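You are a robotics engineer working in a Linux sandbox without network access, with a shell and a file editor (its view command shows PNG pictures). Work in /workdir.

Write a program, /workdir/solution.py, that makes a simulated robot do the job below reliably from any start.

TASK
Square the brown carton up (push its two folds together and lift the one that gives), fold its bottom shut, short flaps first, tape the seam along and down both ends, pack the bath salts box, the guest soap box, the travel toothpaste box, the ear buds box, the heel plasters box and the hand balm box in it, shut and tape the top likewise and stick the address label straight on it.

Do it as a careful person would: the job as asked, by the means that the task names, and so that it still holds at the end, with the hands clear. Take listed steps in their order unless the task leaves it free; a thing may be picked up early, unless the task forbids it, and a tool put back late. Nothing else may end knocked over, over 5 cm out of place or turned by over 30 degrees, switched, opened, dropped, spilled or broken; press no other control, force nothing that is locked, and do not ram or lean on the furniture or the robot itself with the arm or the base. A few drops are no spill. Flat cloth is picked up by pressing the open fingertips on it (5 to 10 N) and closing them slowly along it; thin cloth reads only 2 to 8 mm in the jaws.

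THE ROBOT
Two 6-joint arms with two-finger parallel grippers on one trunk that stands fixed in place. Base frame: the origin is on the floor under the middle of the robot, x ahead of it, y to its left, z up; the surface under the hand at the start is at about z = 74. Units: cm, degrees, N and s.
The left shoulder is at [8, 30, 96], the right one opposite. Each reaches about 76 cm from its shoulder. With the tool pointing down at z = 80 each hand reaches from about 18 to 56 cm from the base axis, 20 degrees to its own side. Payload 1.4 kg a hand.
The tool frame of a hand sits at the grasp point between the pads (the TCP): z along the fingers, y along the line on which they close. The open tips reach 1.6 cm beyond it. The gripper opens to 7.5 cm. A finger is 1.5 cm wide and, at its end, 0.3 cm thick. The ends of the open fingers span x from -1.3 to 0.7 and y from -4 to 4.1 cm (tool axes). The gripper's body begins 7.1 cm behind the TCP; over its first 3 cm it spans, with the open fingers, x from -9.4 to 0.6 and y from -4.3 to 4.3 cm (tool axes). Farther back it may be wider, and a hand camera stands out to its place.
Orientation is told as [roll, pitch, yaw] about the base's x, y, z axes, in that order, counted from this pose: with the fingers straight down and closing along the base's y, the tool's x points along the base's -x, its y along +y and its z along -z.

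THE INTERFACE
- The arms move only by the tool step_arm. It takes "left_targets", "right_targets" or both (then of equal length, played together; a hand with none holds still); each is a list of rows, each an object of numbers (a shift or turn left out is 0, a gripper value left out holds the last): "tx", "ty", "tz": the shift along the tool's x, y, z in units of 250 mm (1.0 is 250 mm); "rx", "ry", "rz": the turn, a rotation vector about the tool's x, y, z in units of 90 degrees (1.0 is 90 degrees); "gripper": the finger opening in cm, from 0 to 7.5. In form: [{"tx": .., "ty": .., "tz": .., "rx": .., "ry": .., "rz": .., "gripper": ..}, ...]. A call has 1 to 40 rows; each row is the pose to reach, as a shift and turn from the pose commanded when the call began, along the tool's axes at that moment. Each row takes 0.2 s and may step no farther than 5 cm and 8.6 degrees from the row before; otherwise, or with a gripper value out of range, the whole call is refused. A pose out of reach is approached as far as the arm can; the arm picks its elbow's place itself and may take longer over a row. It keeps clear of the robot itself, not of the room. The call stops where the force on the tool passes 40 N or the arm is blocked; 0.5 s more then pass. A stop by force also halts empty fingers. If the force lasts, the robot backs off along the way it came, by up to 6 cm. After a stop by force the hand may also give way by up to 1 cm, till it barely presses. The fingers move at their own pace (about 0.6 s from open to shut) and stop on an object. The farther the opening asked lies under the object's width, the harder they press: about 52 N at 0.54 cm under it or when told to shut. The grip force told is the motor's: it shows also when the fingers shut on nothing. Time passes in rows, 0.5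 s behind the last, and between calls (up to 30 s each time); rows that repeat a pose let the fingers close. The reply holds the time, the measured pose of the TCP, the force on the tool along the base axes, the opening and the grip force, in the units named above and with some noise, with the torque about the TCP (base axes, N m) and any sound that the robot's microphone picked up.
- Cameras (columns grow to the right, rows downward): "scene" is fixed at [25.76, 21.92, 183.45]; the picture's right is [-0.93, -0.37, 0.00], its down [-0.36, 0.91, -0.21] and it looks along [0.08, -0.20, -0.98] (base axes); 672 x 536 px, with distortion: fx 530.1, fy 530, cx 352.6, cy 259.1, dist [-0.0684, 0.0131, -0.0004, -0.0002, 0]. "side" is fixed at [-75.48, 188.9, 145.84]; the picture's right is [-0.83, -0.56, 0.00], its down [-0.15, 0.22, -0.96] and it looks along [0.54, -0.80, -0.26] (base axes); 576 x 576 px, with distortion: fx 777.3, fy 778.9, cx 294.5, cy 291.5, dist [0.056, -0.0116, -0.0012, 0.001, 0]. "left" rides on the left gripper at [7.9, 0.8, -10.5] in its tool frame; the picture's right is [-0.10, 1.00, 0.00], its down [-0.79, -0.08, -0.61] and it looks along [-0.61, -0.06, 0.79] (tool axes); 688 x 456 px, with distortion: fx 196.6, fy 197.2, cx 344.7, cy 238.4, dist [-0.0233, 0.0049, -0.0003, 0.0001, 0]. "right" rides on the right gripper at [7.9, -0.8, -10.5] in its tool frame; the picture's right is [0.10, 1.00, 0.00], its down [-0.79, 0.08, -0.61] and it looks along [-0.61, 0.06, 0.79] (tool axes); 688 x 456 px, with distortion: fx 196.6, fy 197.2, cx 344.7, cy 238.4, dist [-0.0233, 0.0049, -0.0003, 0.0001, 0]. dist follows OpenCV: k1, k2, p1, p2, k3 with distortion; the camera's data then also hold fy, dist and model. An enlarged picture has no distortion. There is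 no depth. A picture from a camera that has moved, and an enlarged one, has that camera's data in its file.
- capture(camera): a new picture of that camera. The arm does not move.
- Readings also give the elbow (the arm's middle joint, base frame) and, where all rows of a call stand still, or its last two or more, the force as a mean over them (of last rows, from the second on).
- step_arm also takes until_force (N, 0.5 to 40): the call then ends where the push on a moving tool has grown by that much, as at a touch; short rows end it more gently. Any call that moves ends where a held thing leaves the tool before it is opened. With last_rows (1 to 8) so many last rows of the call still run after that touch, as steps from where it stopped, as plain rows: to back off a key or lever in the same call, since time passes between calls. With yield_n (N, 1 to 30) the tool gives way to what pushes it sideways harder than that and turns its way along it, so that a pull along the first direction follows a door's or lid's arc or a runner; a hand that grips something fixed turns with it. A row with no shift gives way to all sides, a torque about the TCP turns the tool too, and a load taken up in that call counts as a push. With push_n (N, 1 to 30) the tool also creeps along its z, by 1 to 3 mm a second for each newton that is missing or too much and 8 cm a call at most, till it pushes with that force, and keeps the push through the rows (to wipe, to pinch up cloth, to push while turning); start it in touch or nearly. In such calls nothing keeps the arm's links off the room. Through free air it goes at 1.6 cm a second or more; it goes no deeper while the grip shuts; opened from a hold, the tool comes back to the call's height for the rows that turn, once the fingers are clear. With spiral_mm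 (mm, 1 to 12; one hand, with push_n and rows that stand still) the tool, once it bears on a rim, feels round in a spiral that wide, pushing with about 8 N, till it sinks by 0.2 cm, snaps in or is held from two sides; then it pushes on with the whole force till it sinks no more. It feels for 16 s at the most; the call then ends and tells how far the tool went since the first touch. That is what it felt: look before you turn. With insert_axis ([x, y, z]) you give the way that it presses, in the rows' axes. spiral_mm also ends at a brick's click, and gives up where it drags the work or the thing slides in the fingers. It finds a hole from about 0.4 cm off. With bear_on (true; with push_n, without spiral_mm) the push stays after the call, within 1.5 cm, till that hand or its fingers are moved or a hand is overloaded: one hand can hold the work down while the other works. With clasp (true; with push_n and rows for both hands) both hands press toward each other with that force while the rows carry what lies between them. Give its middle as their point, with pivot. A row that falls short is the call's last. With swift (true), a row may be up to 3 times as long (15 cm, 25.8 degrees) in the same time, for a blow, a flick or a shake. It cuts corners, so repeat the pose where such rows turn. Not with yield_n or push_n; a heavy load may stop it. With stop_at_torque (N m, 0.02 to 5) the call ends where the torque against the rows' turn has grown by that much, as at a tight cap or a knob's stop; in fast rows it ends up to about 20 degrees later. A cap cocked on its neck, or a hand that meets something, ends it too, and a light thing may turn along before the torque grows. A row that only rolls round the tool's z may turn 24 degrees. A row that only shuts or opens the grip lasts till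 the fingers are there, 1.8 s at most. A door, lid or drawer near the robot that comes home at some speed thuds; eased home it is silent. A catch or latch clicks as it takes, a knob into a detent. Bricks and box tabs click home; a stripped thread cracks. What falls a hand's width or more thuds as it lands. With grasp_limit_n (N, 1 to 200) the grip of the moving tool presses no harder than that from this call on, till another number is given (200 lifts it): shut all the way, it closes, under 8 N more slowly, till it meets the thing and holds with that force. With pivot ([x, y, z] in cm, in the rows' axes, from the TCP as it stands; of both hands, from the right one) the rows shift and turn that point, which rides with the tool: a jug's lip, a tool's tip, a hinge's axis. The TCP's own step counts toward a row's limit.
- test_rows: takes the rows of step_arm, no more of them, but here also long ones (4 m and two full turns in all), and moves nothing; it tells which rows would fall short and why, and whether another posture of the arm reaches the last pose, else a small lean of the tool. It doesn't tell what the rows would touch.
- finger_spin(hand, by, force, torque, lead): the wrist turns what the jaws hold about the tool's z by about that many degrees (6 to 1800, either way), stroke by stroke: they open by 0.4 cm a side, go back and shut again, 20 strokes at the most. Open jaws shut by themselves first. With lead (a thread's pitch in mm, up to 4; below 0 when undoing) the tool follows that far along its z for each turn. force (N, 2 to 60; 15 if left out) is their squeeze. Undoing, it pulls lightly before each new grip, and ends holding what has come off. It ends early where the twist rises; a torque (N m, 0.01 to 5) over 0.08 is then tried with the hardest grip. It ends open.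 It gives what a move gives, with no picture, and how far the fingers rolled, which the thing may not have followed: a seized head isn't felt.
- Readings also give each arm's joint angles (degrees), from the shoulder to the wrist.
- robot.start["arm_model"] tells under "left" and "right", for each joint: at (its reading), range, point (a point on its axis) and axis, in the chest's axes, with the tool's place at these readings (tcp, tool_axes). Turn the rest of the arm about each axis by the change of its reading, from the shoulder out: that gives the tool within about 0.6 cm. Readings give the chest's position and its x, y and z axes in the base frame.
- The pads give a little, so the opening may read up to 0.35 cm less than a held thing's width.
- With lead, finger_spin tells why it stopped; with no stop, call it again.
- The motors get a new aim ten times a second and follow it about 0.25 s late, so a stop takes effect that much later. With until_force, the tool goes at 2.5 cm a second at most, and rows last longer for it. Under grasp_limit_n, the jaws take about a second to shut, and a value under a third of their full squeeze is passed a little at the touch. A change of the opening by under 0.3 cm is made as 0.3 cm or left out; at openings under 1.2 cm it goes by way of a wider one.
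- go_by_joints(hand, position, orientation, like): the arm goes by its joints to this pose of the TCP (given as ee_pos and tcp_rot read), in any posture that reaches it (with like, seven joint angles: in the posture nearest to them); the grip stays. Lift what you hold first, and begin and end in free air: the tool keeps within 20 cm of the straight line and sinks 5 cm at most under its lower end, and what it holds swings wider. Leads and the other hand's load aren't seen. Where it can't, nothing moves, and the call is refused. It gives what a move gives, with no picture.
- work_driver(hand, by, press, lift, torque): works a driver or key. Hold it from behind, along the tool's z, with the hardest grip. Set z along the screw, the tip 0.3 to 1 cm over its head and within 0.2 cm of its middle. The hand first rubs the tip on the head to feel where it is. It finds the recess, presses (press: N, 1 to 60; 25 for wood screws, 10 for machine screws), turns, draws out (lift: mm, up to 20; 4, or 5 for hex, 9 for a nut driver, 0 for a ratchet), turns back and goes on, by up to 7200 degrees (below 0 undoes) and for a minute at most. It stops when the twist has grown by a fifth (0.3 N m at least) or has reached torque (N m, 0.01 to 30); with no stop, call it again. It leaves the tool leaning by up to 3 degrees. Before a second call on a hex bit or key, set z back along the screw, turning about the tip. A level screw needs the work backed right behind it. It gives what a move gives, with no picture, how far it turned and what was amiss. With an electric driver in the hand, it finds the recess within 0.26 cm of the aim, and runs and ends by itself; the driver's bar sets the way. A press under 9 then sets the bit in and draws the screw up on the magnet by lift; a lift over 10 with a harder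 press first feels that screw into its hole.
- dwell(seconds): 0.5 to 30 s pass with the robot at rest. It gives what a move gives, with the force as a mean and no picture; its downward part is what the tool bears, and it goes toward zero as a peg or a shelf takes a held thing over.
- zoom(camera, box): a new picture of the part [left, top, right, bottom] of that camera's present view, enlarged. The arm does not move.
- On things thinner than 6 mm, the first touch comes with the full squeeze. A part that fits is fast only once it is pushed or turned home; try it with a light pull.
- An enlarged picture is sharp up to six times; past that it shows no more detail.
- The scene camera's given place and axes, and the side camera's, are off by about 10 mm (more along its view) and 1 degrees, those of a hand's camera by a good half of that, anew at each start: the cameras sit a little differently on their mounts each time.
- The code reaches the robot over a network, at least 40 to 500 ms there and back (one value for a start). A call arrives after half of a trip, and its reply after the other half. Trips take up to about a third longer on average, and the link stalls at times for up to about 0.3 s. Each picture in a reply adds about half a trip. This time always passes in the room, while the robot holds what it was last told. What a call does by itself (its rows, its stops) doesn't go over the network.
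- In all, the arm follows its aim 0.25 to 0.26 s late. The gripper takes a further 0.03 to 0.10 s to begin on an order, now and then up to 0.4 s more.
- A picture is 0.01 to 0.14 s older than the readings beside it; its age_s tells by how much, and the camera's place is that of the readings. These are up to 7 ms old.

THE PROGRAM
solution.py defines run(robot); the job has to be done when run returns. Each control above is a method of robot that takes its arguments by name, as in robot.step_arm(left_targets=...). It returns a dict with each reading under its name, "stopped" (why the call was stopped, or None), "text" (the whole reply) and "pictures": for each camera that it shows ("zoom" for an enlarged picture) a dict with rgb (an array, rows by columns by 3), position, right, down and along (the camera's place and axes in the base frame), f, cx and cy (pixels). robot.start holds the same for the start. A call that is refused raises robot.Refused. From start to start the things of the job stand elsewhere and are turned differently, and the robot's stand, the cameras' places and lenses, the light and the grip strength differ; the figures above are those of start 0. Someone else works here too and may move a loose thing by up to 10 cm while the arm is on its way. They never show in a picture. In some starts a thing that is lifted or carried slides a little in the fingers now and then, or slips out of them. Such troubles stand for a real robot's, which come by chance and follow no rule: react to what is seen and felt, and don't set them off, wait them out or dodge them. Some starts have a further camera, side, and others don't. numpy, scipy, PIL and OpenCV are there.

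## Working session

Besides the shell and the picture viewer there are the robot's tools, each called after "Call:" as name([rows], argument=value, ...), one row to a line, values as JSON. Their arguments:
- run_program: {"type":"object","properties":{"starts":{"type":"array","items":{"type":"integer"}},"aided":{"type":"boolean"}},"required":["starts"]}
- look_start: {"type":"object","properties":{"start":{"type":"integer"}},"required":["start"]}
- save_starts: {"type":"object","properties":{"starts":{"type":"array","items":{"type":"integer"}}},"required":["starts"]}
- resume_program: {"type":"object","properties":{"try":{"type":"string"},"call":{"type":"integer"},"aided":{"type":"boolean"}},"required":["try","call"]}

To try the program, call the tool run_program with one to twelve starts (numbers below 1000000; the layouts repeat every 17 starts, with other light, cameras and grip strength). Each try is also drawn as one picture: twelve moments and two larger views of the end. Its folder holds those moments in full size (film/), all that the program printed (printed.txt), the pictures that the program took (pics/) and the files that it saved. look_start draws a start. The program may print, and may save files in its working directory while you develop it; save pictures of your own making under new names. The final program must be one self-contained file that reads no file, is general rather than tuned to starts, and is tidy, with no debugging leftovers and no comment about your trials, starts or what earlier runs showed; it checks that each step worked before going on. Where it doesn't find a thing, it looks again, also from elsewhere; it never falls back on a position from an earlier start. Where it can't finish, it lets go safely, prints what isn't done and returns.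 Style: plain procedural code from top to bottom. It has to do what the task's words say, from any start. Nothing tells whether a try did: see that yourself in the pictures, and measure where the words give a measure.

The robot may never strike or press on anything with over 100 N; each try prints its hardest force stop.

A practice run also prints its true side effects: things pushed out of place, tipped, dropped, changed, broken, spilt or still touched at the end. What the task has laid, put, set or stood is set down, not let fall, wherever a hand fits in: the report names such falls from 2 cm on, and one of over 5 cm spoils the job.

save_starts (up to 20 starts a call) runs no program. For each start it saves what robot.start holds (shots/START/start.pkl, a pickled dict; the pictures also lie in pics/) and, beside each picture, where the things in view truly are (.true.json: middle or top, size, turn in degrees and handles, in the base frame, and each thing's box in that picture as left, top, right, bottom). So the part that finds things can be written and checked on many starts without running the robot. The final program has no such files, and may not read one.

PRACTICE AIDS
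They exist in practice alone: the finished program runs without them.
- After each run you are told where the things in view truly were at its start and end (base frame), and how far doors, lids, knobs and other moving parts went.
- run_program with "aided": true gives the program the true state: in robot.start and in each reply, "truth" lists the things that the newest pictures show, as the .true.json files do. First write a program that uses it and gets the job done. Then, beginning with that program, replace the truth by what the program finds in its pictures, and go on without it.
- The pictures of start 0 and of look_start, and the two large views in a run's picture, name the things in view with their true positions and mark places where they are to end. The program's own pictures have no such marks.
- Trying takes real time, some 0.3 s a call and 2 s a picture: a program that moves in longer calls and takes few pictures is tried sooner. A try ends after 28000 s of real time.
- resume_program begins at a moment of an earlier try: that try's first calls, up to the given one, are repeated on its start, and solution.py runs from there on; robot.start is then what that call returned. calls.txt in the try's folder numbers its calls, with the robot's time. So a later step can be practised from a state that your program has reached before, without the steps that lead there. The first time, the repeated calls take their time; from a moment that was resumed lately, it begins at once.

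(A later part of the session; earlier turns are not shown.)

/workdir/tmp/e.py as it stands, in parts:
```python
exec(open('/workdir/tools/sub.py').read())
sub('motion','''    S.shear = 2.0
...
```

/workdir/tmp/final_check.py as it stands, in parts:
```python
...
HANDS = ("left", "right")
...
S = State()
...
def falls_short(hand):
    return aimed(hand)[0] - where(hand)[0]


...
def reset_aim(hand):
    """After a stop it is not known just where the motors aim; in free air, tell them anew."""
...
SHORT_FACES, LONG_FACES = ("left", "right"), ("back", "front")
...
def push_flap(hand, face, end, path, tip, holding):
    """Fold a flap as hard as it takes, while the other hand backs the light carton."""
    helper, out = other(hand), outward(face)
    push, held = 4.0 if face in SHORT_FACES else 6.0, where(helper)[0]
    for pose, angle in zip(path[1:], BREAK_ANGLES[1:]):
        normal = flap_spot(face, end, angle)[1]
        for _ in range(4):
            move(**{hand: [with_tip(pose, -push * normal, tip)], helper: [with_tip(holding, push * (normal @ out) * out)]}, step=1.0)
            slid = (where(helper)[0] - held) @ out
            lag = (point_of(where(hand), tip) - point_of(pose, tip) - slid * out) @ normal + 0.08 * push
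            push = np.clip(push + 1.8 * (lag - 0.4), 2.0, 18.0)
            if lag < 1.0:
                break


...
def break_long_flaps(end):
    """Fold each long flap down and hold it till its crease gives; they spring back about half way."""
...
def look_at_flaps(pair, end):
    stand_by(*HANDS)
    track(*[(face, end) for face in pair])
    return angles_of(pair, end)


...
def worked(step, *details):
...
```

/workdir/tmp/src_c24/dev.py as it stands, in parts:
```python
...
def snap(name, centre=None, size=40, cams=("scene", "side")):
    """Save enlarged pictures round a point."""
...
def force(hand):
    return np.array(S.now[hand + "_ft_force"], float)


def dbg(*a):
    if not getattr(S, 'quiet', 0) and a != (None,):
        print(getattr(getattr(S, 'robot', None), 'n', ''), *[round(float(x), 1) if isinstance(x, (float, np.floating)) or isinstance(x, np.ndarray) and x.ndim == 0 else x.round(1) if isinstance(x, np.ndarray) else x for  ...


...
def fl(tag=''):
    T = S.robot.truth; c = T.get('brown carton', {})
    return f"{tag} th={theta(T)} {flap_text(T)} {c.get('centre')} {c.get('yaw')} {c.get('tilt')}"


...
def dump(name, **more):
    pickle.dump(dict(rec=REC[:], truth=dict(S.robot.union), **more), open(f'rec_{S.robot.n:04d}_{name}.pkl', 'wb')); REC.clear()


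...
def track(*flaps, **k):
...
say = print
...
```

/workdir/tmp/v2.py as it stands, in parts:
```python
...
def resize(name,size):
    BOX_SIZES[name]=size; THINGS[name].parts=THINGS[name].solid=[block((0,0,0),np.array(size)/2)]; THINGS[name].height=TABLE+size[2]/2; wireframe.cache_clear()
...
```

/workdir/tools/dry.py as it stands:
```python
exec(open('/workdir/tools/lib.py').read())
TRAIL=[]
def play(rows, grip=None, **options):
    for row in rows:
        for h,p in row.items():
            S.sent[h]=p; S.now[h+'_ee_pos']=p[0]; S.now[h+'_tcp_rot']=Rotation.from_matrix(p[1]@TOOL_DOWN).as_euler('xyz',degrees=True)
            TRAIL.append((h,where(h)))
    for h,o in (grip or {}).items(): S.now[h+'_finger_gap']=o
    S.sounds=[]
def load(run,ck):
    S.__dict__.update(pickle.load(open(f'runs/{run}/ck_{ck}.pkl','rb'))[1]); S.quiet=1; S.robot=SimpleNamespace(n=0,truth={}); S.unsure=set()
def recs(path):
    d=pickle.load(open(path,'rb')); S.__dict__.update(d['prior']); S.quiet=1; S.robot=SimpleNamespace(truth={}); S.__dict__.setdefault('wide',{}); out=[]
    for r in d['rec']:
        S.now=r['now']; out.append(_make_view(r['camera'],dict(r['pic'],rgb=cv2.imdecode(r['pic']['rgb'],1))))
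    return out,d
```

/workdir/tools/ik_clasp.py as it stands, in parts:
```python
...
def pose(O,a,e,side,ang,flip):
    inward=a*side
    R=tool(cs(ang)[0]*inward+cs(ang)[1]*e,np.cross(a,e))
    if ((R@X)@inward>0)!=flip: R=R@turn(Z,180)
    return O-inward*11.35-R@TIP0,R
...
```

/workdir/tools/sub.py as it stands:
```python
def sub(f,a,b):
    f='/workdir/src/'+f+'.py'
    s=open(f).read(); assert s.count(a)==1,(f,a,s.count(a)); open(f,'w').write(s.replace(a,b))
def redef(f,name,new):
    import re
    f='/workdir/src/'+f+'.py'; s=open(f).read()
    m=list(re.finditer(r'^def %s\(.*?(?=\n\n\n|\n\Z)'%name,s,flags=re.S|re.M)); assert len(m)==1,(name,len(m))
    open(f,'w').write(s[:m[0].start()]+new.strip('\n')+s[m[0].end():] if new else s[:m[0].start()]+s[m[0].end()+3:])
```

```bash
cd /workdir; ls runs/133_start141/film; ls runs/133_start141/pics | tail -3; sed -n '1000,1013p;1046,1062p;1148,1160p;1243,1254p' runs/133_start141/calls.txt | tr '\n' ';'; echo; awk '$1>=1072' runs/133_start141/log.txt | cut -c1-170 | grep -v TRACK; grep -n "heard\|short by\|stopped" runs/133_start141/log.txt | tail -12 | cut -c1-300; for d in runs/133_*; do grep -A3 "slide left" $d/log.txt | grep -A1 carried | grep TRACK | sed 's/.*prior//; s/sh.*//' | tr '\n' ' '; echo $d; done
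```

```text
00_0s.png
01_121s.png
02_307s.png
03_520s.png
04_831s.png
05_1272s.png
06_1517s.png
07_1770s.png
08_2179s.png
09_2437s.png
10_2708s.png
11_2987s.png
969_zoom.png
970_zoom.json
970_zoom.png
1000 2404.1 s step_arm;1001 2406.3 s step_arm;1002 2412.0 s step_arm;1003 2413.6 s step_arm;1004 2416.2 s step_arm;1005 2417.4 s step_arm;1006 2419.4 s step_arm;1007 2420.6 s step_arm;1008 2421.8 s step_arm;1009 2422.8 s step_arm;1010 2423.8 s step_arm;1011 2424.8 s step_arm;1012 2426.3 s step_arm;1013 2428.2 s step_arm;1046 2515.6 s step_arm;1047 2517.4 s step_arm;1048 2522.7 s step_arm;1049 2524.4 s step_arm;1050 2526.2 s step_arm;1051 2527.3 s step_arm;1052 2529.3 s step_arm;1053 2530.7 s step_arm;1054 2531.9 s step_arm;1055 2533.3 s step_arm;1056 2535.7 s step_arm;1057 2544.0 s step_arm;1058 2545.2 s step_arm;1059 2551.0 s step_arm;1060 2553.6 s step_arm;1061 2553.9 s zoom;1062 2554.3 s zoom;1148 2730.1 s step_arm;1149 2735.1 s step_arm;1150 2736.7 s step_arm;1151 2738.9 s step_arm;1152 2740.1 s step_arm;1153 2742.1 s step_arm;1154 2743.5 s step_arm;1155 2744.9 s step_arm;1156 2746.2 s step_arm;1157 2747.2 s step_arm;1158 2748.2 s step_arm;1159 2749.6 s step_arm;1160 2750.6 s step_arm;1243 2920.9 s step_arm;1244 2936.7 s dwell;1245 2939.9 s step_arm;1246 2941.7 s step_arm;1247 2946.9 s step_arm;1248 2948.6 s step_arm;1249 2950.3 s step_arm;1250 2951.5 s step_arm;1251 2953.5 s step_arm;1252 2954.8 s step_arm;1253 2956.2 s step_arm;1254 2957.2 s step_arm;
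bath  -0.1,0.3,1|carto -0.1,0.2,-0|ear b -0.0,0.0,-0|guest -0.1,0.2,-0|gun 0.1,0.2,-1|hand  0.0,0.1,-1|heel  -0.1,0.3,1|label 0.0,0.1,0|trave -0.0,0.2,0
DONE find the things cpu 21 == checkpoint 01 at call 64 t=185.8
DONE lay the tape gun ready cpu 1 == checkpoint 02 at call 82 t=238.3
DONE make room cpu 11 == checkpoint 03 at call 167 t=411.2
DONE square the carton up cpu 7 == checkpoint 04 at call 234 t=581.1
DONE stand the carton on its top cpu 2 == checkpoint 05 at call 250 t=620.1
DONE set the carton square cpu 1 == checkpoint 06 at call 268 t=659.8
DONE fold the short bottom flaps cpu 5 == checkpoint 07 at call 323 t=807.4
DONE fold the long bottom flaps cpu 2 == checkpoint 08 at call 379 t=944.8
  [call 409 heard: rip, rip]
  [call 413 heard: rip, rip]
  [call 414 heard: rip, rip]
  [call 419 heard: rip, rip, rip, rip, rip]
  [call 425 heard: rip, rip]
  [call 426 heard: rip]
  [call 427 heard: snap]
DONE tape the bottom cpu 4 == checkpoint 09 at call 452 t=1157.0
DONE turn the carton over cpu 6 == checkpoint 10 at call 516 t=1330.5
DONE pack the heel plasters box cpu 4 == checkpoint 11 at call 553 t=1416.2
Trouble: the travel toothpaste box has moved
  [call 595 step_arm: stopped in row 4 (right hand): the held thing left the tool; the comma F [-0.1, -0.2, 0.2] [3.3, 5.3, -2.1]]
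Trouble: a move was stopped
DONE pack the travel toothpaste box cpu 9 == checkpoint 12 at call 632 t=1575.7
DONE pack the guest soap box cpu 5 == checkpoint 13 at call 667 t=1658.4
  [call 693 step_arm: stopped in row 6 (right hand): the held thing left the tool; the comma F [0.8, 0.2, 0.8] [-1.0, -0.5, -1.5]]
Trouble: a move was stopped
Trouble: the hand does not get at the bath salts box
DONE pack the bath salts box cpu 16 == checkpoint 14 at call 757 t=1847.3
DONE pack the hand balm box cpu 3 == checkpoint 15 at call 779 t=1890.9
DONE pack the ear buds box cpu 3 == checkpoint 16 at call 800 t=1934.3
DONE fold the short top flaps cpu 6 == checkpoint 17 at call 856 t=2091.1
Trouble: the long flaps stand too far open
  [call 1013 step_arm: stopped in row 4 (left hand): the held thing left the tool; the comman F [1.4, -0.6, 0.2] [-0.6, 0.0, 0.5]]
Trouble: a move was stopped
1072 TROUBLE Trouble('the long flaps stand too far open') @ fold_long_flaps:2926 > require:190  th=87.5 bb=90 bt=52 lt=89 rt=89 [48.4, -4.2, 79.3] -21.0 90
Trouble: the long flaps stand too far open
1079 first_good 27 0.8
1079 slide left 10.6 (hd -20 lean 48 q [  9. -16. -17.]) (hd -25 lean 48 q [ 5. -7. -7.])
1088 carried th=87.5 bt=52 fb=90 ft=-1 lb=90 lt=89 rt=89 [50.2, -2.0, 79.2] -28.0 90
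1095 slide left 11.0 (hd -27 lean 48 q [ 6. -7. -7.]) (hd -25 lean 48 q [ 5. -7. -7.])
1104 carried th=87.5 bt=52 fb=90 lb=90 lt=89 rt=89 [50.3, -1.8, 79.2] -28.0 90
1111 slide left 11.0 (hd -27 lean 48 q [ 6. -7. -7.]) (hd -25 lean 48 q [ 5. -7. -7.])
1120 carried th=87.5 bt=52 fb=90 lb=90 lt=89 rt=89 [50.3, -1.8, 79.2] -28.0 90
1127 break long 0.8 (hd -28 lean 30 q [44. -2. -8.]) (hd -92 lean 43 q [ 46.  39. -18.]) (hd 89 lean 27 q [ 66. -27.  35.]) (hd 89 lean 27 q [ 58. -27.  41.]) (hd 62 lean
1147 back th=87.5 bt=35 fb=90 ft=-2 lt=89 rt=88 [49.1, -3.7, 79.3] -31.0 90
1170 TROUBLE Trouble('the long flaps stand too far open') @ fold_long_flaps:2926 > require:190  th=87.5 bb=90 bt=52 lt=89 rt=89 [48.0, -4.4, 79.3] -25.0 90
Trouble: the long flaps stand too far open
1177 first_good 27 0.8
1177 slide left 10.3 (hd -18 lean 48 q [ 10. -19. -11.]) (hd -20 lean 48 q [  6. -13.  -5.])
1186 carried th=87.5 bt=52 fb=90 ft=5 lb=90 lt=89 rt=89 [50.3, -1.8, 79.2] -28.0 90
1193 slide left 10.9 (hd -22 lean 48 q [  7. -12.  -5.]) (hd -20 lean 48 q [  6. -13.  -5.])
1202 carried th=87.5 bt=52 fb=90 ft=6 lb=90 lt=89 rt=89 [50.5, -1.5, 79.2] -28.0 90
1209 slide left 10.9 (hd -21 lean 48 q [  7. -12.  -5.]) (hd -20 lean 48 q [  6. -13.  -5.])
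1218 carried th=87.5 bt=52 fb=90 ft=6 lb=90 lt=89 rt=89 [50.6, -1.4, 79.2] -28.0 90
1225 break long 0.8 (hd -28 lean 30 q [44. -2. -7.]) (hd -91 lean 43 q [ 47.  39. -17.]) (hd 89 lean 27 q [ 66. -27.  35.]) (hd 89 lean 27 q [ 59. -27.  41.]) (hd 62 lean
1245 back th=87.5 bt=36 fb=90 ft=-2 lt=89 rt=88 [49.4, -3.4, 79.2] -31.0 90
1263 TROUBLE Trouble('the long flaps stand too far open') @ fold_long_flaps:2926 > require:190  th=87.5 bb=90 bt=43 lt=89 rt=88 [50.4, -1.6, 79.3] -29.0 90
Trouble: the long flaps stand too far open
== checkpoint end at call 1270 t=2985.0
126:  [call 425 heard: rip, rip]
128:  [call 426 heard: rip]
130:  [call 427 heard: snap]
195:  [call 595 step_arm: stopped in row 4 (right hand): the held thing left the tool; the comma F [-0.1, -0.2, 0.2] [3.3, 5.3, -2.1]]
196:595 TROUBLE Trouble('a move was stopped') @ pack_box:2742 > take_box:2559 > lift:703 > move:321 > play:347  th=87.4 bb=90 fb=90 lb=90 lt=10 [50.0, -11.4, 79.2] -64.0 90
197:Trouble: a move was stopped
240:  [call 693 step_arm: stopped in row 6 (right hand): the held thing left the tool; the comma F [0.8, 0.2, 0.8] [-1.0, -0.5, -1.5]]
241:693 TROUBLE Trouble('a move was stopped') @ pack_box:2744 > put_in_slot:2689 > go:681 > move:321 > play:347  th=87.4 bb=90 fb=90 lb=90 lt=9 [49.7, -11.6, 79.2] -64.0 90
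242:Trouble: a move was stopped
334:  [call 1013 step_arm: stopped in row 4 (left hand): the held thing left the tool; the comman F [1.4, -0.6, 0.2] [-0.6, 0.0, 0.5]]
335:1013 TROUBLE Trouble('a move was stopped') @ fold_long_flaps:2924 > break_long_flaps:1740 > move:321 > play:347  th=87.6 bb=90 bt=52 fb=90 ft=-1 lt=89 rt=89 [50.7, 0.2, 79.2] -26.0 90
336:Trouble: a move was stopped
 (0.1,-0.2,-0.0) hd 0.4   (-0.2,-0.6,-0.0) hd -1.1   (1.0,0.9,-0.0) hd 2.4  runs/133_start140
 (0.4,0.1,-0.0) hd 0.5   (-0.2,0.0,-0.0) hd -0.8   (2.1,1.7,0.0) hd 2.9   (1.6,1.7,0.0) hd 3.7   (1.5,1.8,-0.0) hd 3.7   (-0.2,-0.9,0.0) hd -1.3   (1.1,1.9,-0.0) hd 2.3   (1.1,1.8,-0.0) hd 2.1   (1.0,1.7,-0.0) hd 2.5   (1.1,1.7,-0.0) hd 2.4   (0.8,1.5,-0.0) hd 1.9   (0.7,1.4,-0.0) hd 2.3  runs/133_start141
 (0.1,-0.2,-0.0) hd -0.1   (-0.5,-0.3,-0.0) hd -1.4   (1.0,1.5,0.0) hd 2.2   (1.1,1.6,0.0) hd 2.2   (1.1,1.6,-0.0) hd 1.9  runs/133_start142
 (-0.1,0.4,-0.0) hd 0.7   (-0.1,0.3,-0.0) hd -0.6   (0.7,1.6,-0.0) hd 2.5  runs/133_start143
 (0.2,-0.0,-0.0) hd 0.3   (-0.0,0.1,-0.0) hd -0.8   (1.0,1.4,-0.0) hd 1.1   (1.0,1.5,-0.0) hd 1.8   (0.9,1.5,0.0) hd 1.4  runs/133_start144
 (0.1,-0.0,-0.0) hd 0.1   (-0.2,0.0,-0.0) hd -0.5   (1.3,1.4,-0.0) hd 2.9   (1.3,1.5,-0.0) hd 2.8  runs/133_start145
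 (0.2,-0.4,-0.0) hd -0.1   (-0.4,-0.7,-0.0) hd -1.4   (0.5,0.6,-0.0) hd 1.5  runs/133_start146
 (0.1,0.3,-0.0) hd 0.0   (-0.0,0.1,-0.0) hd -0.7   (0.7,1.4,-0.0) hd 1.7  runs/133_start147
 (0.0,0.4,-0.0) hd 0.2   (-0.4,-0.2,-0.0) hd -0.8   (0.7,1.4,0.0) hd 1.4  runs/133_start151
 (0.4,-0.0,-0.0) hd 0.4   (-0.4,-0.3,-0.0) hd -1.0   (0.8,0.5,-0.0) hd 2.9  runs/133_start152
 (0.5,-0.0,-0.0) hd 0.3   (-0.2,-0.5,-0.0) hd -1.2   (1.1,1.2,-0.0) hd 2.3   (1.1,1.2,-0.0) hd 1.8   (1.1,1.2,-0.0) hd 2.0  runs/133_start154
 (0.1,-0.2,-0.0) hd 0.6   (-0.3,-0.5,-0.0) hd -0.6   (1.1,1.1,0.0) hd 3.1   (1.1,1.1,0.0) hd 3.3   (1.1,1.2,-0.0) hd 3.5  runs/133_start155
```

View /workdir/runs/133_start141/film.png

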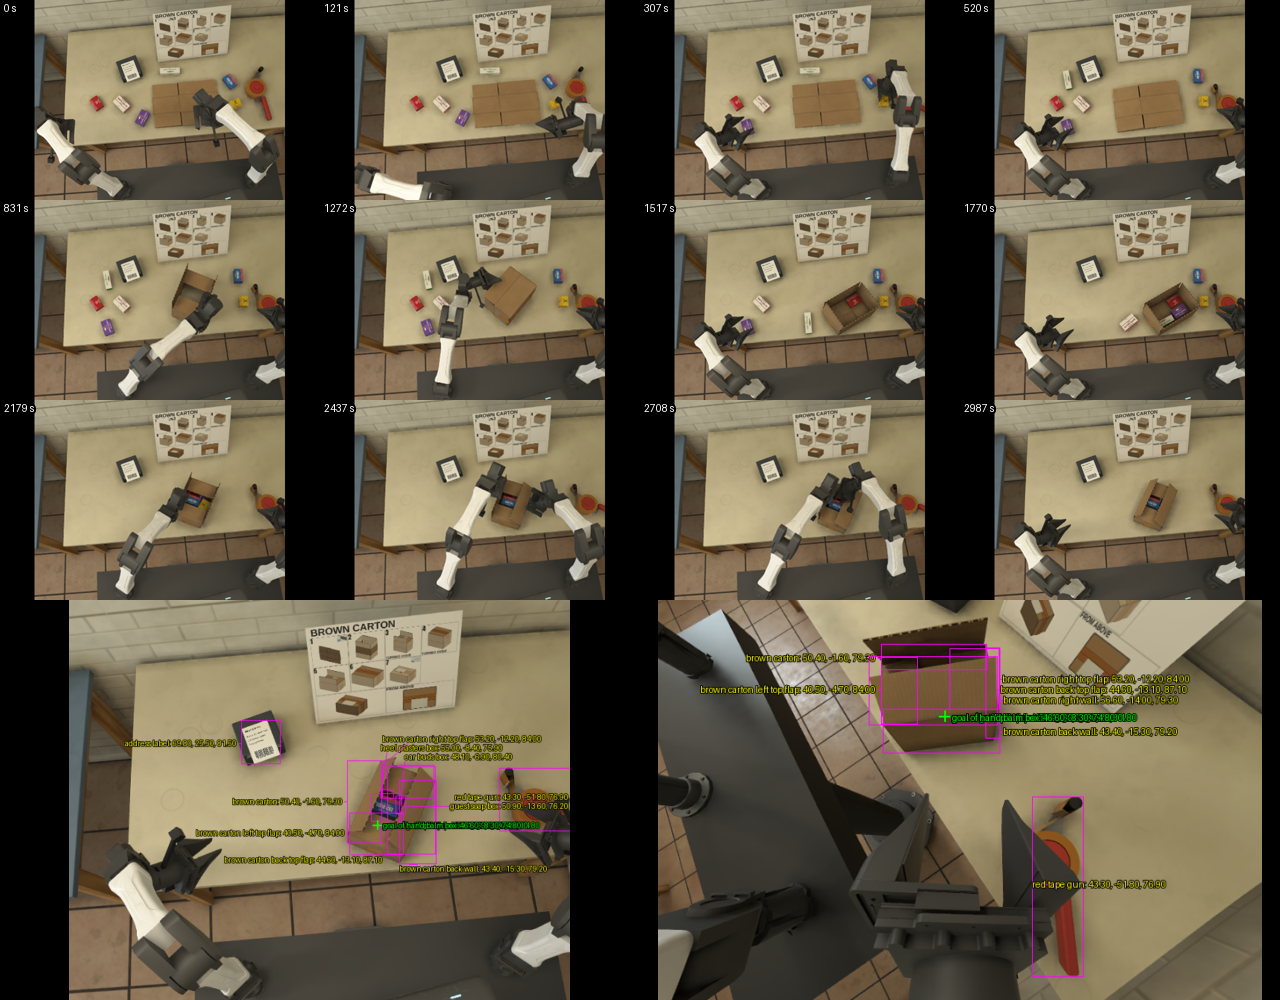

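```bash
cd /workdir; python3 - <<'E'
exec(open('/workdir/tools/sub.py').read())
sub('fold','''            push = np.clip(push + 1.8''','''            dbg('push', hand, angle, np.array([push, lag, slid]), falls_short(hand), force(hand), fl(''))
            push = np.clip(push + 1.8''')
E
cat exp/t2.py; grep -n "def fl" -A12 src/dev.py; grep -n "def snap" -A14 src/dev.py | head -30; cat build.py | head -40
cat > exp/far.py <<'E'
def main():
    track(*[(f, "top") for f in SHORT_FACES])
    break_long_flaps("top")
    look_at_flaps(LONG_FACES, "top")
E
python3 build.py exp/far.py runs/133_start141/ck_17.pkl; sed -n 897,906p runs/133_start141/calls.txt
```

```text
def main():
    S.home = S.__dict__.get('home')
    run_steps(S.step + 1)
176:def flap_text(T):
177-    return " ".join("".join(w[0] for w in k.split()[2:4]) + f"={t['now']:.0f}" for k, t in sorted(T.items()) if 'now' in t and 'flap' in k and abs(t['now']) > 0.7)
178-
179-
180:def fl(tag=''):
181-    T = S.robot.truth; c = T.get('brown carton', {})
182-    return f"{tag} th={theta(T)} {flap_text(T)} {c.get('centre')} {c.get('yaw')} {c.get('tilt')}"
183-
184-
185-def carton_truth(T):
186-    A = []; B = []; th = theta(T) or S.shear; flaps = {}
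187-    if 'brown carton' in T: A.append(wall_frame('front', th)[0]); B.append(T['brown carton']['centre'])
188-    for w in SHORT_FACES + LONG_FACES:
189-        if f'brown carton {w} wall' in T: A.append(wall_frame(w, th)[0]); B.append(T[f'brown carton {w} wall']['centre'])
190-        for e in ENDS:
191-            t = T.get(f'brown carton {w} {e} flap')
192-            if t: A.append(flap_frame(w, e, 0, th)[0]); B.append(t['pivot']); flaps[w, e] = t['now']
78:def snap(name, centre=None, size=40, cams=("scene", "side")):
79-    """Save enlarged pictures round a point."""
80-    ims = []
81-    for cam in cams:
82-        if cam in ("left", "right"):
83-            ims.append(S.robot.capture(camera=cam)["pictures"][cam]["rgb"]); continue
84-        if cam not in S.cams:
85-            continue
86-        c = S.cams[cam]
87-        u = project_dev(c, centre)[0]
88-        w = size / np.linalg.norm(np.array(centre) - c["position"]) * c["f"] / 2
89-        H, W = c["shape"]
90-        u = np.clip(u, [w, w * 0.8], [W - w, H - w * 0.8])
91-        box = [int(max(0, u[0] - w)), int(max(0, u[1] - w * 0.8)), int(min(W, u[0] + w)), int(min(H, u[1] + w * 0.8))]
92-        ims.append(S.robot.zoom(camera=cam, box=box)["pictures"]["zoom"]["rgb"])
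#!/usr/bin/env python3
"""build.py exp.py [checkpoint.pkl] -> solution.py (dev build)"""
import sys, os, pickle, base64
parts = [p.strip() for p in open('src/ORDER').read().split()]
src = ''.join(open(f'src/{p}.py').read() for p in parts) + open('src/dev.py').read()
resume = 'None'
if len(sys.argv) > 2:
    raw = open(sys.argv[2], 'rb').read()
    n = pickle.loads(raw)[0]
    print('resume', os.path.dirname(sys.argv[2]), 'call', n)
    resume = f'__import__("base64").b64decode({base64.b64encode(raw)!r})'
src += '\n\n' + open(sys.argv[1]).read()
src += f'''

def run(robot):
    resume = {resume}
    dev_begin(robot, resume)
    if not resume:
        dev_cams(robot)
    try:
        main()
    except Exception:
        traceback.print_exc(file=__import__("sys").stdout)
    checkpoint("end")
'''
open('solution.py', 'w').write(src)
compile(src, 'solution.py', 'exec')
resume runs/133_start141 call 856
897 2178.8 s step_arm
898 2180.6 s step_arm
899 2182.0 s step_arm
900 2189.5 s step_arm
901 2191.3 s step_arm
902 2191.6 s zoom
903 2192.1 s zoom
904 2192.5 s zoom
905 2194.7 s step_arm
906 2202.4 s step_arm
```

```bash
cd /workdir; cat > exp/far.py <<'E'
_fork = fork_flap
def fork_flap(hand, *a):
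    if hand == "left":
        snap("before", S.pose["carton"][0] + 6 * Z, 40, ("scene", "side", "left", "right"))
    _fork(hand, *a)
    if hand == "left":
        snap("after", S.pose["carton"][0] + 6 * Z, 40, ("scene", "side", "left", "right"))

def main():
    for hand in HANDS:
        reset_aim(hand)
    track(*[(f, "top") for f in SHORT_FACES])
    snap("first", S.pose["carton"][0] + 6 * Z, 30, ("scene",))
    worked(break_long_flaps, "top")
    look_at_flaps(LONG_FACES, "top")
E
python3 build.py exp/far.py runs/133_start141/ck_17.pkl; sed -n 92,100p src/dev.py
```

```text
resume runs/133_start141 call 856
        ims.append(S.robot.zoom(camera=cam, box=box)["pictures"]["zoom"]["rgb"])
    ims = [cv2.resize(i, (int(i.shape[1] * 480 / i.shape[0]), 480), interpolation=cv2.INTER_AREA) for i in ims]
    Image.fromarray(np.hstack(ims)).save(f"s_{name}.png")


def dev_cams(robot):
    S.cams = {k: dict({a: b for a, b in p.items() if a != "rgb"}, shape=p["rgb"].shape[:2]) for k, p in robot.start["pictures"].items() if k in ("scene", "side")}
```

Call:
resume_program(try="runs/133_start141", call=904, aided=true)

```text
start 141: the program ran to its end; ended at 2313 s after 63 calls; force stops 0; side effects: none; picture: runs/134_start141/film.png
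truly, at the start (base frame, cm): brown carton middle [50.3, 3.5, 74.2], turned -90.0 degrees; bath salts box middle [52.3, 31.6, 76.0], turned -140.0 degrees; brown carton inside top [45.8, 3.5, 81.8], turned -90.0 degrees; guest soap box middle [43.6, 20.6, 75.5], turned 149.0 degrees; travel toothpaste box middle [70.2, 3.2, 75.4], turned -93.0 degrees; ear buds box middle [60.4, -30.4, 75.9], turned 28.0 degrees; heel plasters box middle [54.5, 46.1, 75.2], turned -149.0 degrees; hand balm box middle [46.7, -31.2, 76.0], turned -75.0 degrees; address label middle [69.8, 25.5, 81.5], turned -74.0 degrees; brown carton back bottom flap middle [41.3, -11.5, 75.1], turned to 0.0 degrees (shut 90.0, open 0.0); brown carton right bottom flap middle [41.7, -15.0, 74.4], turned to -0.0 degrees (shut 90.0, open 0.0); brown carton front bottom flap middle [41.4, 3.5, 74.2], turned to 0.0 degrees (shut 90.0, open 0.0); brown carton back wall middle [50.2, -11.5, 75.1], turned to 178.0 degrees (shut 90.0, open 0.0); brown carton right wall middle [50.2, -15.0, 74.4], turned to 2.0 degrees (shut 90.0, open 0.0); brown carton left bottom flap middle [41.8, 7.0, 74.8], turned to 0.0 degrees (shut 90.0, open 0.0); brown carton left wall middle [50.3, 7.0, 74.8], turned to 2.0 degrees (shut 90.0, open 0.0)
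truly, at the end (base frame, cm): brown carton middle [52.0, -1.9, 79.2], turned -30.0 degrees; bath salts box middle [48.9, -5.6, 76.6], turned -27.0 degrees; brown carton inside top [48.2, -8.6, 74.8], turned -30.0 degrees; guest soap box middle [52.4, -13.9, 76.2], turned 151.0 degrees; travel toothpaste box middle [42.6, -9.5, 76.1], turned 150.0 degrees; ear buds box middle [49.5, -7.1, 80.4], turned 63.0 degrees; heel plasters box middle [56.6, -8.7, 75.9], turned 152.0 degrees; hand balm box middle [46.2, -13.0, 79.6], turned -36.0 degrees; address label middle [69.8, 25.5, 81.5], turned -74.0 degrees; red tape gun middle [43.3, -51.8, 76.9], turned 57.0 degrees; brown carton back top flap middle [46.4, -12.9, 86.6], turned to 53.1 degrees (shut 90.0, open 0.0); brown carton back wall middle [44.9, -15.6, 79.2], turned to 92.4 degrees (shut 90.0, open 0.0); brown carton right top flap middle [54.8, -12.5, 84.0], turned to 88.7 degrees (shut 90.0, open 0.0); brown carton left top flap middle [42.1, -5.0, 84.0], turned to 88.8 degrees (shut 90.0, open 0.0); brown carton back bottom flap middle [46.8, -12.3, 74.2], turned to 90.0 degrees (shut 90.0, open 0.0); brown carton right wall middle [58.2, -14.3, 79.2], turned to 87.6 degrees (shut 90.0, open 0.0)
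truly, parts that move: brown carton back bottom flap turns from 90 (shut) to 0 (open) degrees: 0 at the start, -11.9 to 90.3 on the way, 90 at the end; brown carton right bottom flap turns from 90 (shut) to 0 (open) degrees: -0 at the start, -0 to 149.5 on the way, 89.7 at the end; brown carton front bottom flap turns from 90 (shut) to 0 (open) degrees: 0 at the start, -0.7 to 90.4 on the way, 90 at the end; brown carton back wall turns from 90 (shut) to 0 (open) degrees: 178 at the start, 45 to 178 on the way, 92.4 at the end; brown carton right wall turns from 90 (shut) to 0 (open) degrees: 2 at the start, 2 to 135 on the way, 87.6 at the end; brown carton left bottom flap turns from 90 (shut) to 0 (open) degrees: 0 at the start, -0.1 to 150.6 on the way, 89.7 at the end; brown carton left wall turns from 90 (shut) to 0 (open) degrees: 2 at the start, 2 to 135 on the way, 87.6 at the end; brown carton left top flap turns from 90 (shut) to 0 (open) degrees: 0 at the start, 0 to 146.4 on the way, 88.8 at the end
```

```bash
cd /workdir; cut -c1-190 runs/134_start141/log.txt; python3 -c "
from PIL import Image
import numpy as np
a=[np.array(Image.open(f'runs/134_start141/s_{n}.png').convert('RGB')) for n in ('before','after')]
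im=Image.fromarray(np.vstack(a)); im=im.resize((1800,int(im.height*1800/im.width))); im.save('tmp/a.png')"
```

```text
870 TRACK true [48.5 -8.8 79.2] hd -30 up [-0. -0.  1.] th 87 bb=90 bt=-1 lt=89 rt=87 | prior (-5.7,-5.9,-0.0) hd -37.4 sh 0  | seen (-0.1,0.0,-0.0) hd -0.2 sh 0  0.89
871 break long 2.3 (hd -30 lean 42 q [21. -2. -5.]) (hd -30 lean 42 q [ 15.  -7. -12.]) (hd 60 lean 16 q [ 61. -12.  43.]) (hd 60 lean 16 q [ 55. -11.  49.]) (hd 60 lean 60 q [-15. -47. -37.
878 TRACK true [48.5 -8.8 79.2] hd -30 up [0. 0. 1.] th 87 bt=-1 fb=90 ft=-1 lt=89 rt=87 | prior (-0.1,0.0,-0.0) hd -0.2 sh 0  | seen (-0.0,0.2,-0.0) hd 0.4 sh 1  0.89
883 push right 15 [6.  0.1 0.4] [ 0.1 -0.1 -0.1] [ 3.3 -3.5  4.2]  th=87.6 bt=12 fb=90 lt=89 rt=87 [52.0, -2.0, 79.2] -30.0 90
884 push right 30 [5.4 1.  0.3] [ 0.5  0.6 -0.1] [-10.   -8.4   2.7]  th=87.6 bt=19 fb=90 ft=1 lt=89 rt=88 [52.0, -2.0, 79.2] -30.0 90
885 push right 30 [6.5 0.5 0.4] [ 0.3  0.2 -0. ] [-14.7  -8.6   0.8]  th=87.6 bt=23 fb=90 ft=1 lt=89 rt=88 [52.0, -2.0, 79.2] -30.0 90
886 push right 45 [6.8 0.6 0.3] [0.3 0.3 0.1] [-3.2 -3.3  5. ]  th=87.6 bt=40 fb=90 ft=1 lt=89 rt=88 [52.0, -2.0, 79.2] -30.0 90
887 push right 60 [7.2 0.4 0.2] [ 0.2 -0.   0.2] [-0.7 -2.7  6.4]  th=87.6 bt=59 ft=1 lt=89 rt=89 [52.0, -2.0, 79.2] -30.0 90
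888 push right 75 [7.2 0.1 0.1] [ 0.  -0.2  0.4] [ 0.1 -1.1  6.1]  th=87.6 bb=90 bt=78 lt=89 rt=89 [52.0, -2.0, 79.2] -30.0 90
889 push right 90 [ 6.7  0.3 -0.3] [-0.1 -0.1  0.2] [3.2 1.1 8.9]  th=87.6 bb=90 bt=90 fb=90 lt=90 rt=90 [52.0, -2.0, 79.2] -30.0 90
892 back th=87.6 bt=53 fb=90 lt=89 rt=89 [52.0, -2.0, 79.2] -30.0 90
902 push left 15 [6.  0.2 0.3] [ 0.3 -0.3  0.4] [3.9 4.  1. ]  th=87.6 bb=90 bt=53 ft=12 lt=89 rb=90 rt=89 [52.0, -2.0, 79.3] -30.0 90
903 push left 30 [5.7 1.5 0.2] [-0.5 -1.5  0.3] [-1.8 10.5  1.5]  th=87.6 bb=90 bt=53 ft=13 lt=89 rb=90 rt=89 [52.0, -2.0, 79.2] -30.0 90
904 push left 30 [7.7 1.2 0.3] [-0.2 -1.1  0.4] [ 0.2 10.6  2.9]  th=87.6 bb=90 bt=53 ft=17 lt=89 rb=90 rt=89 [52.0, -2.0, 79.2] -30.0 90
905 push left 30 [9.1 0.8 0.3] [ 0.  -0.8  0.6] [-3.6 13.6  2.9]  th=87.6 bb=90 bt=53 ft=22 lt=89 rb=90 rt=89 [52.0, -1.9, 79.2] -30.0 90
906 push left 45 [ 9.8 -0.1  0.2] [ 0.4 -0.4  1.1] [5.6 5.1 6.4]  th=87.6 bb=90 bt=53 ft=52 lt=89 rt=89 [52.0, -1.9, 79.2] -30.0 90
907 push left 60 [ 9.  -0.   0.2] [ 0.4 -0.5  0.9] [4.2 3.7 9.4]  th=87.6 bb=90 bt=53 ft=68 lt=89 rt=89 [52.0, -1.9, 79.2] -30.0 90
919 TRACK true [48.4 -8.8 79.2] hd -30 up [-0. -0.  1.] th 88 bb=90 bt=53 lt=89 rt=89 | prior (0.0,0.1,-0.0) hd 0.3 sh 0  | seen (-0.1,-0.0,-0.0) hd -0.1 sh 0  0.87
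== checkpoint end at call 919 t=2311.6
```

View /workdir/tmp/a.png

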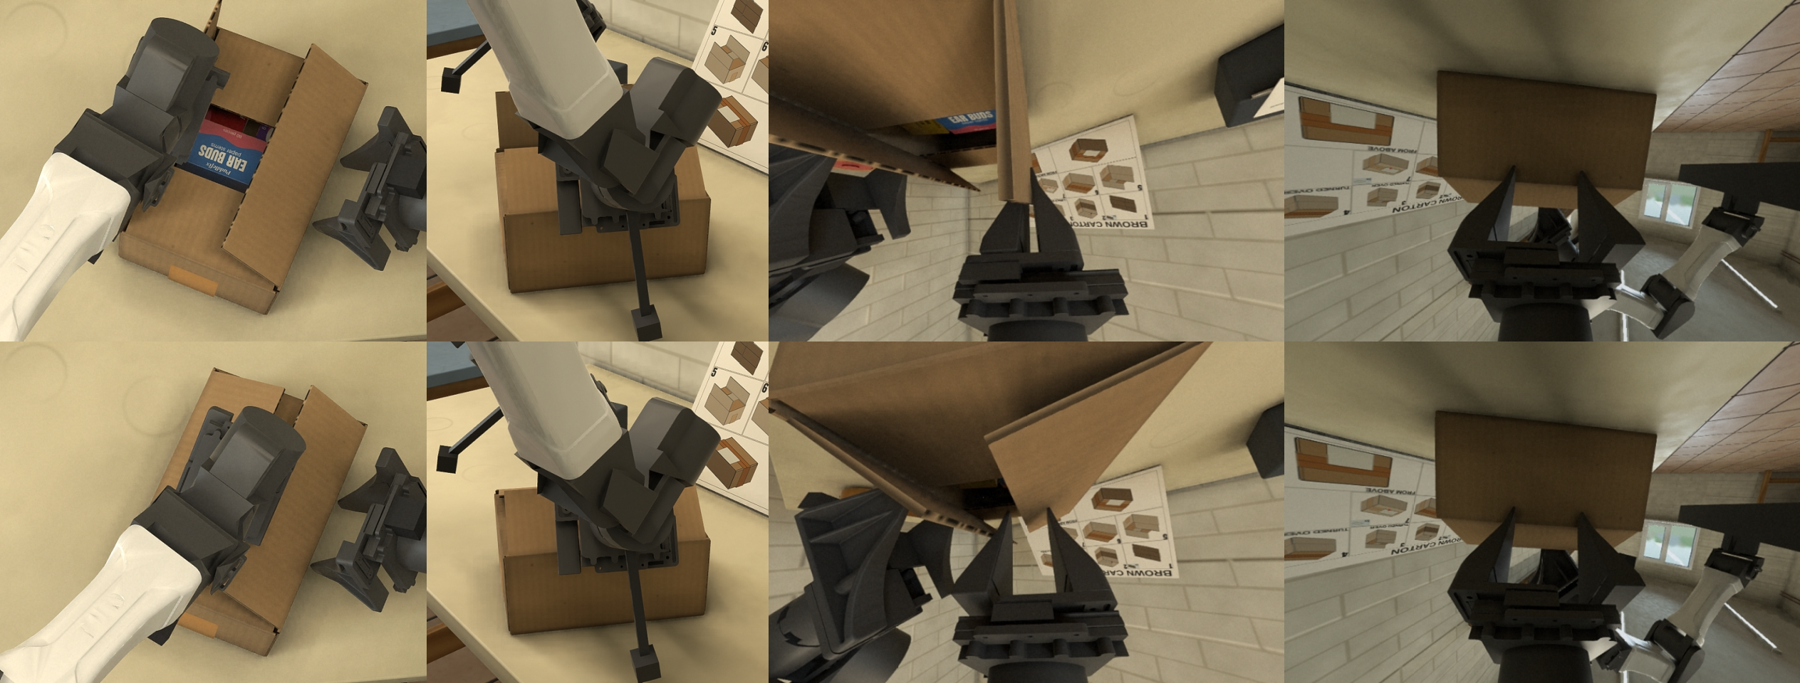

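```bash
cd /workdir; ls runs/133_start141/rec_09*; cat > tmp/mk.py <<'E'
exec(open('/workdir/tools/dry.py').read())
d=pickle.load(open('runs/133_start141/rec_0904_track.pkl','rb')) if os.path.exists('runs/133_start141/rec_0904_track.pkl') else None
say(d.keys(), d['prior'].keys())
n,ck=pickle.load(open('runs/133_start141/ck_17.pkl','rb'))
say(ck.keys())
E
python3 tmp/mk.py; grep -n "def dev_begin" -A22 src/dev.py
```

```text
runs/133_start141/rec_0904_track.pkl
runs/133_start141/rec_0911_track.pkl
runs/133_start141/rec_0957_track.pkl
runs/133_start141/rec_0963_track.pkl
runs/133_start141/rec_0970_track.pkl
runs/133_start141/rec_0980_track.pkl
runs/133_start141/rec_0987_track.pkl
dict_keys(['rec', 'truth', 'prior', 'flaps']) dict_keys(['flaw', 'sent', 'lead', 'unsure', 'packed', 'awkward', 'goal', 'load', 'held', 'grip', 'carried', 'pose', 'blocks', 'flaps', 'shear', 'sounds', 'home', 'seen', 'on_the_way', 'cams', 'mount', 'white', 'former', 'step', 'near_edge', 'taken_at', 'bench', 'push'])
dict_keys(['now', 'flaw', 'sent', 'lead', 'unsure', 'packed', 'awkward', 'goal', 'load', 'held', 'grip', 'carried', 'pose', 'blocks', 'flaps', 'shear', 'sounds', 'home', 'seen', 'on_the_way', 'cams', 'wide', 'mount', 'white', 'former', 'step', 'near_edge', 'taken_at', 'bench', 'push'])
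49:def dev_begin(robot, resume=None):
50-    if resume:
51-        n, d = pickle.loads(resume)
52-        S.__dict__.update(d)
53-        S.robot = Counter(robot, n)
54-        for k in ('carried', 'pose', 'blocks', 'flaps', 'held', 'grip'): S.__dict__.setdefault(k, {})
55-        S.sounds = []; S.__dict__.setdefault('unsure', set()); S.__dict__.setdefault('packed', set()); S.__dict__.setdefault('awkward', set())
56-        S.__dict__.setdefault('lead', {h: np.zeros(6) for h in HANDS})
57-        S.load = {h: l for h, l in S.__dict__.get('load', {}).items() if l[0]}
58-    else:
59-        begin(Counter(robot)); S.flaps = {}
60-
61-
62-def show(tag="", hands=HANDS):
63-    for h in hands:
64-        p, R = where(h); a = aimed(h)
65-        print(f"{S.robot.n} {tag} {h[0]} tip={(p + R @ TIP).round(1)} lag={(a[0] - p).round(1)} F={force(h).round(0)} gap={gap(h)}".replace("  ", " "))
66-
67-
68-def project_dev(pic, P):
69-    A = np.array([pic["right"], pic["down"], pic["along"]])
70-    c = (np.atleast_2d(P) - pic["position"]) @ A.T
71-    x = c[:, :2] / c[:, 2:]
```

```bash
cd /workdir; cat > tools/ck_from_rec.py <<'E'
import sys,pickle
rec,ck,n,out=sys.argv[1:5]
d=pickle.load(open(rec,'rb')); _,s=pickle.load(open(ck,'rb'))
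s.update(d['prior']); s['now']=d['rec'][0]['now']
pickle.dump((int(n),s),open(out,'wb'))
E
python3 tools/ck_from_rec.py runs/133_start141/rec_0904_track.pkl runs/133_start141/ck_17.pkl 901 runs/133_start141/ck_904.pkl
cat > exp/far.py <<'E'
_fork = fork_flap
def fork_flap(hand, *a):
    _fork(hand, *a)
    if hand == "left":
        snap("after", S.pose["carton"][0] + 6 * Z, 40, ("scene", "side", "left", "right"))

def main():
    track()
    worked(break_long_flaps, "top")
    look_at_flaps(LONG_FACES, "top")
E
python3 build.py exp/far.py runs/133_start141/ck_904.pkl
```

```text
resume runs/133_start141 call 901
```

Call:
resume_program(try="runs/133_start141", call=904, aided=true)

```text
start 141: the program ran to its end; ended at 2297 s after 49 calls; force stops 0; side effects: none; picture: runs/135_start141/film.png
truly, at the start (base frame, cm): brown carton middle [50.3, 3.5, 74.2], turned -90.0 degrees; bath salts box middle [52.3, 31.6, 76.0], turned -140.0 degrees; brown carton inside top [45.8, 3.5, 81.8], turned -90.0 degrees; guest soap box middle [43.6, 20.6, 75.5], turned 149.0 degrees; travel toothpaste box middle [70.2, 3.2, 75.4], turned -93.0 degrees; ear buds box middle [60.4, -30.4, 75.9], turned 28.0 degrees; heel plasters box middle [54.5, 46.1, 75.2], turned -149.0 degrees; hand balm box middle [46.7, -31.2, 76.0], turned -75.0 degrees; address label middle [69.8, 25.5, 81.5], turned -74.0 degrees; brown carton back bottom flap middle [41.3, -11.5, 75.1], turned to 0.0 degrees (shut 90.0, open 0.0); brown carton right bottom flap middle [41.7, -15.0, 74.4], turned to -0.0 degrees (shut 90.0, open 0.0); brown carton front bottom flap middle [41.4, 3.5, 74.2], turned to 0.0 degrees (shut 90.0, open 0.0); brown carton back wall middle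 [50.2, -11.5, 75.1], turned to 178.0 degrees (shut 90.0, open 0.0); brown carton right wall middle [50.2, -15.0, 74.4], turned to 2.0 degrees (shut 90.0, open 0.0); brown carton left bottom flap middle [41.8, 7.0, 74.8], turned to 0.0 degrees (shut 90.0, open 0.0); brown carton left wall middle [50.3, 7.0, 74.8], turned to 2.0 degrees (shut 90.0, open 0.0)
truly, at the end (base frame, cm): brown carton middle [51.8, -2.4, 79.2], turned -30.0 degrees; guest soap box middle [52.2, -14.4, 76.2], turned 150.0 degrees; ear buds box middle [49.3, -7.6, 80.4], turned 63.0 degrees; heel plasters box middle [56.4, -9.2, 75.9], turned 152.0 degrees; hand balm box middle [46.1, -13.5, 79.6], turned -36.0 degrees; address label middle [69.8, 25.5, 81.5], turned -74.0 degrees; red tape gun middle [43.3, -51.8, 76.9], turned 57.0 degrees; brown carton back top flap middle [46.2, -13.4, 86.6], turned to 53.1 degrees (shut 90.0, open 0.0); brown carton back wall middle [44.7, -16.0, 79.2], turned to 92.4 degrees (shut 90.0, open 0.0); brown carton right top flap middle [54.6, -13.0, 84.0], turned to 88.7 degrees (shut 90.0, open 0.0); brown carton left top flap middle [41.9, -5.4, 84.0], turned to 88.7 degrees (shut 90.0, open 0.0); brown carton back bottom flap middle [46.6, -12.7, 74.2], turned to 90.0 degrees (shut 90.0, open 0.0); brown carton right wall middle [58.0, -14.8, 79.2], turned to 87.6 degrees (shut 90.0, open 0.0); brown carton front top flap middle [50.9, -4.0, 87.7], turned to 28.1 degrees (shut 90.0, open 0.0); brown carton left wall middle [38.5, -3.7, 79.2], turned to 87.6 degrees (shut 90.0, open 0.0); brown carton right bottom flap middle [54.6, -13.0, 74.5], turned to 89.7 degrees (shut 90.0, open 0.0)
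truly, parts that move: brown carton back bottom flap turns from 90 (shut) to 0 (open) degrees: 0 at the start, 0 to 90 on the way, 90 at the end; brown carton right bottom flap turns from 90 (shut) to 0 (open) degrees: -0 at the start, -0 to 89.7 on the way, 89.7 at the end; brown carton front bottom flap turns from 90 (shut) to 0 (open) degrees: 0 at the start, 0 to 90 on the way, 90 at the end; brown carton back wall turns from 90 (shut) to 0 (open) degrees: 178 at the start, 92.4 to 178 on the way, 92.4 at the end; brown carton right wall turns from 90 (shut) to 0 (open) degrees: 2 at the start, 2 to 87.6 on the way, 87.6 at the end; brown carton left bottom flap turns from 90 (shut) to 0 (open) degrees: 0 at the start, 0 to 89.7 on the way, 89.7 at the end; brown carton left wall turns from 90 (shut) to 0 (open) degrees: 2 at the start, 2 to 87.6 on the way, 87.6 at the end; brown carton back top flap turns from 90 (shut) to 0 (open) degrees: -1 at the start, -1 to 90.3 on the way, 53.1 at the end
941 fold the long top flaps Trouble: a move was stopped
```

```bash
cd /workdir; cut -c1-190 runs/135_start141/log.txt | grep -v "push right"
```

```text
904 TRACK true [48.5 -8.8 79.2] hd -30 up [0. 0. 1.] th 87 bb=90 bt=-1 ft=-1 lt=89 rb=90 rt=87 | prior (1.5,1.8,0.0) hd 3.7 sh 0  | seen (-0.1,0.0,0.0) hd -0.1 sh 0  0.9
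904 break long 2.3 (hd -30 lean 42 q [21. -2. -5.]) (hd -30 lean 42 q [ 15.  -7. -12.]) (hd 60 lean 16 q [ 61. -12.  43.]) (hd 60 lean 16 q [ 55. -11.  49.]) (hd 60 lean 60 q [-15. -47. -37.
911 TRACK true [48.5 -8.8 79.2] hd -30 up [0. 0. 1.] th 87 bb=90 bt=-1 fb=90 ft=-1 lb=90 lt=89 rb=90 rt=87 | prior (-0.1,0.0,-0.0) hd -0.1 sh 0  | seen (-0.1,0.1,-0.0) hd -0.1 sh 0  0.88
924 back th=87.6 bb=90 bt=53 fb=90 ft=1 lt=89 rb=90 rt=89 [51.8, -2.5, 79.2] -30.0 90
930 push left 15 [ 6.  -0.2  0.2] [ 1.  -0.6  2.1] [ 1.1 10.4  0.5]  th=87.6 bb=90 bt=53 fb=90 ft=9 lt=89 rb=90 rt=89 [51.8, -2.4, 79.2] -30.0 90
931 push left 30 [4.9 0.8 0.1] [ 0.2 -1.9  1.9] [5.  6.1 1.9]  th=87.6 bb=90 bt=53 fb=90 ft=9 lt=89 rb=90 rt=89 [51.8, -2.4, 79.2] -30.0 90
932 push left 45 [5.6 1.5 0.1] [-0.3 -2.9  1.3] [-0.3 11.8  7. ]  th=87.6 bb=90 bt=53 fb=90 ft=12 lt=89 rb=90 rt=89 [51.8, -2.4, 79.2] -30.0 90
933 push left 45 [7.7 1.4 0.1] [-0.3 -2.7  1.5] [ 4.2 11.2  8.5]  th=87.6 bb=90 bt=53 fb=90 ft=13 lt=89 rb=90 rt=89 [51.8, -2.4, 79.2] -30.0 90
934 push left 45 [9.5 1.4 0.2] [-0.2 -2.7  1.6] [ 3.2 11.   9.9]  th=87.6 bb=90 bt=53 fb=90 ft=14 lt=89 rb=90 rt=89 [51.8, -2.4, 79.2] -30.0 90
935 push left 45 [11.3  1.4  0.2] [-0.1 -2.5  1.7] [ 2.8 14.  11.1]  th=87.6 bb=90 bt=53 fb=90 ft=16 lt=89 rb=90 rt=89 [51.8, -2.4, 79.2] -30.0 90
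936 push left 60 [13.1  0.7  0.1] [ 0.2 -2.1  1.5] [ 0.8 10.6 16.5]  th=87.6 bb=90 bt=53 fb=90 ft=53 lt=89 rb=90 rt=89 [51.8, -2.4, 79.2] -30.0 90
  [call 941 step_arm: stopped in row 8 (left hand): the held thing left the tool; the comman F [0.7, 0.6, 0.0] [-0.1, -0.2, -0.7]]
941 TROUBLE Trouble('a move was stopped') @ break_long_flaps:1741 > move:321 > play:347  th=87.6 bb=90 bt=53 fb=90 ft=29 lt=89 rb=90 rt=89 [51.8, -2.4, 79.2] -30.0 90
Trouble: a move was stopped
950 TRACK true [48.3 -9.2 79.2] hd -30 up [ 0. -0.  1.] th 88 bb=90 bt=53 ft=28 lt=89 rb=90 rt=89 | prior (0.2,0.5,0.0) hd 0.1 sh 0 ft-28 | seen (-0.1,-0.0,0.0) hd -0.2 sh 0  0.86
== checkpoint end at call 950 t=2295.7
```

```bash
cd /workdir; python3 -c "
from PIL import Image
im=Image.open('runs/135_start141/s_after.png').convert('RGB'); im=im.crop((0,0,1810,480)); im.save('tmp/a.png')"; sed -n 22,32p runs/135_start141/calls.txt; sed -n 1,48p src/dev.py | cut -c1-220
```

```text
22 55.9 s capture
23 64.6 s step_arm
24 67.8 s step_arm
25 69.0 s dwell
26 69.3 s capture
27 78.0 s step_arm
28 79.2 s dwell
29 79.5 s capture
30 88.7 s step_arm
31 90.2 s step_arm
32 91.5 s dwell


# ---------------------------------------------------------------- DEV harness
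import pickle, os, traceback, time
from PIL import Image
np.set_printoptions(precision=2, suppress=True, linewidth=200, legacy="1.25")
cs = cos_sin


class Counter:
    def __init__(self, robot, n=0):
        self._r = robot; self.n = n; self.start = robot.start; self.Refused = robot.Refused
        self.truth = {}; self.union = {}
        self._t(robot.start)

    def _t(self, r):
        if r.get("truth"):
            self.truth = {k: t for k, t in self.truth.items() if "now" not in t}
        for t in r.get("truth") or []:
            self.truth[t["name"]] = self.union[t["name"]] = t

    def __getattr__(self, name):
        f = getattr(self._r, name)
        def call(**k):
            try:
                r = f(**k)
            finally:
                self.n += 1
            self._t(r)
            for key in r:
                if "sound" in key or "heard" in key: print(f"  [call {self.n} {key}: {r[key]}]")
            if r.get("stopped"):
                print(f"  [call {self.n} {name}: {r['stopped'][:70]} F {r.get('left_ft_force')} {r.get('right_ft_force')}]")
            for l in r.get("text", "").split("\n"):
                if name != "test_rows" and any(w in l for w in ("short", "clear of", "reach")): print(f"  [call {self.n} text: {l[:250]}]")
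            return r
        return call


def checkpoint(name):
    d = {k: v for k, v in S.__dict__.items() if k != "robot"}
    d["now"] = {k: v for k, v in S.now.items() if k not in ("pictures", "truth")}
    d.pop("debug", None)
    if "wide" in d: d["wide"] = {k: dict(p, rgb=np.zeros(p["rgb"].shape[:2] + (0,), np.uint8)) for k, p in S.wide.items()}
    pickle.dump((S.robot.n, d), open(f"ck_{name}.pkl", "wb"))
    print(f"== checkpoint {name} at call {S.robot.n} t={S.now['clock']}")
```

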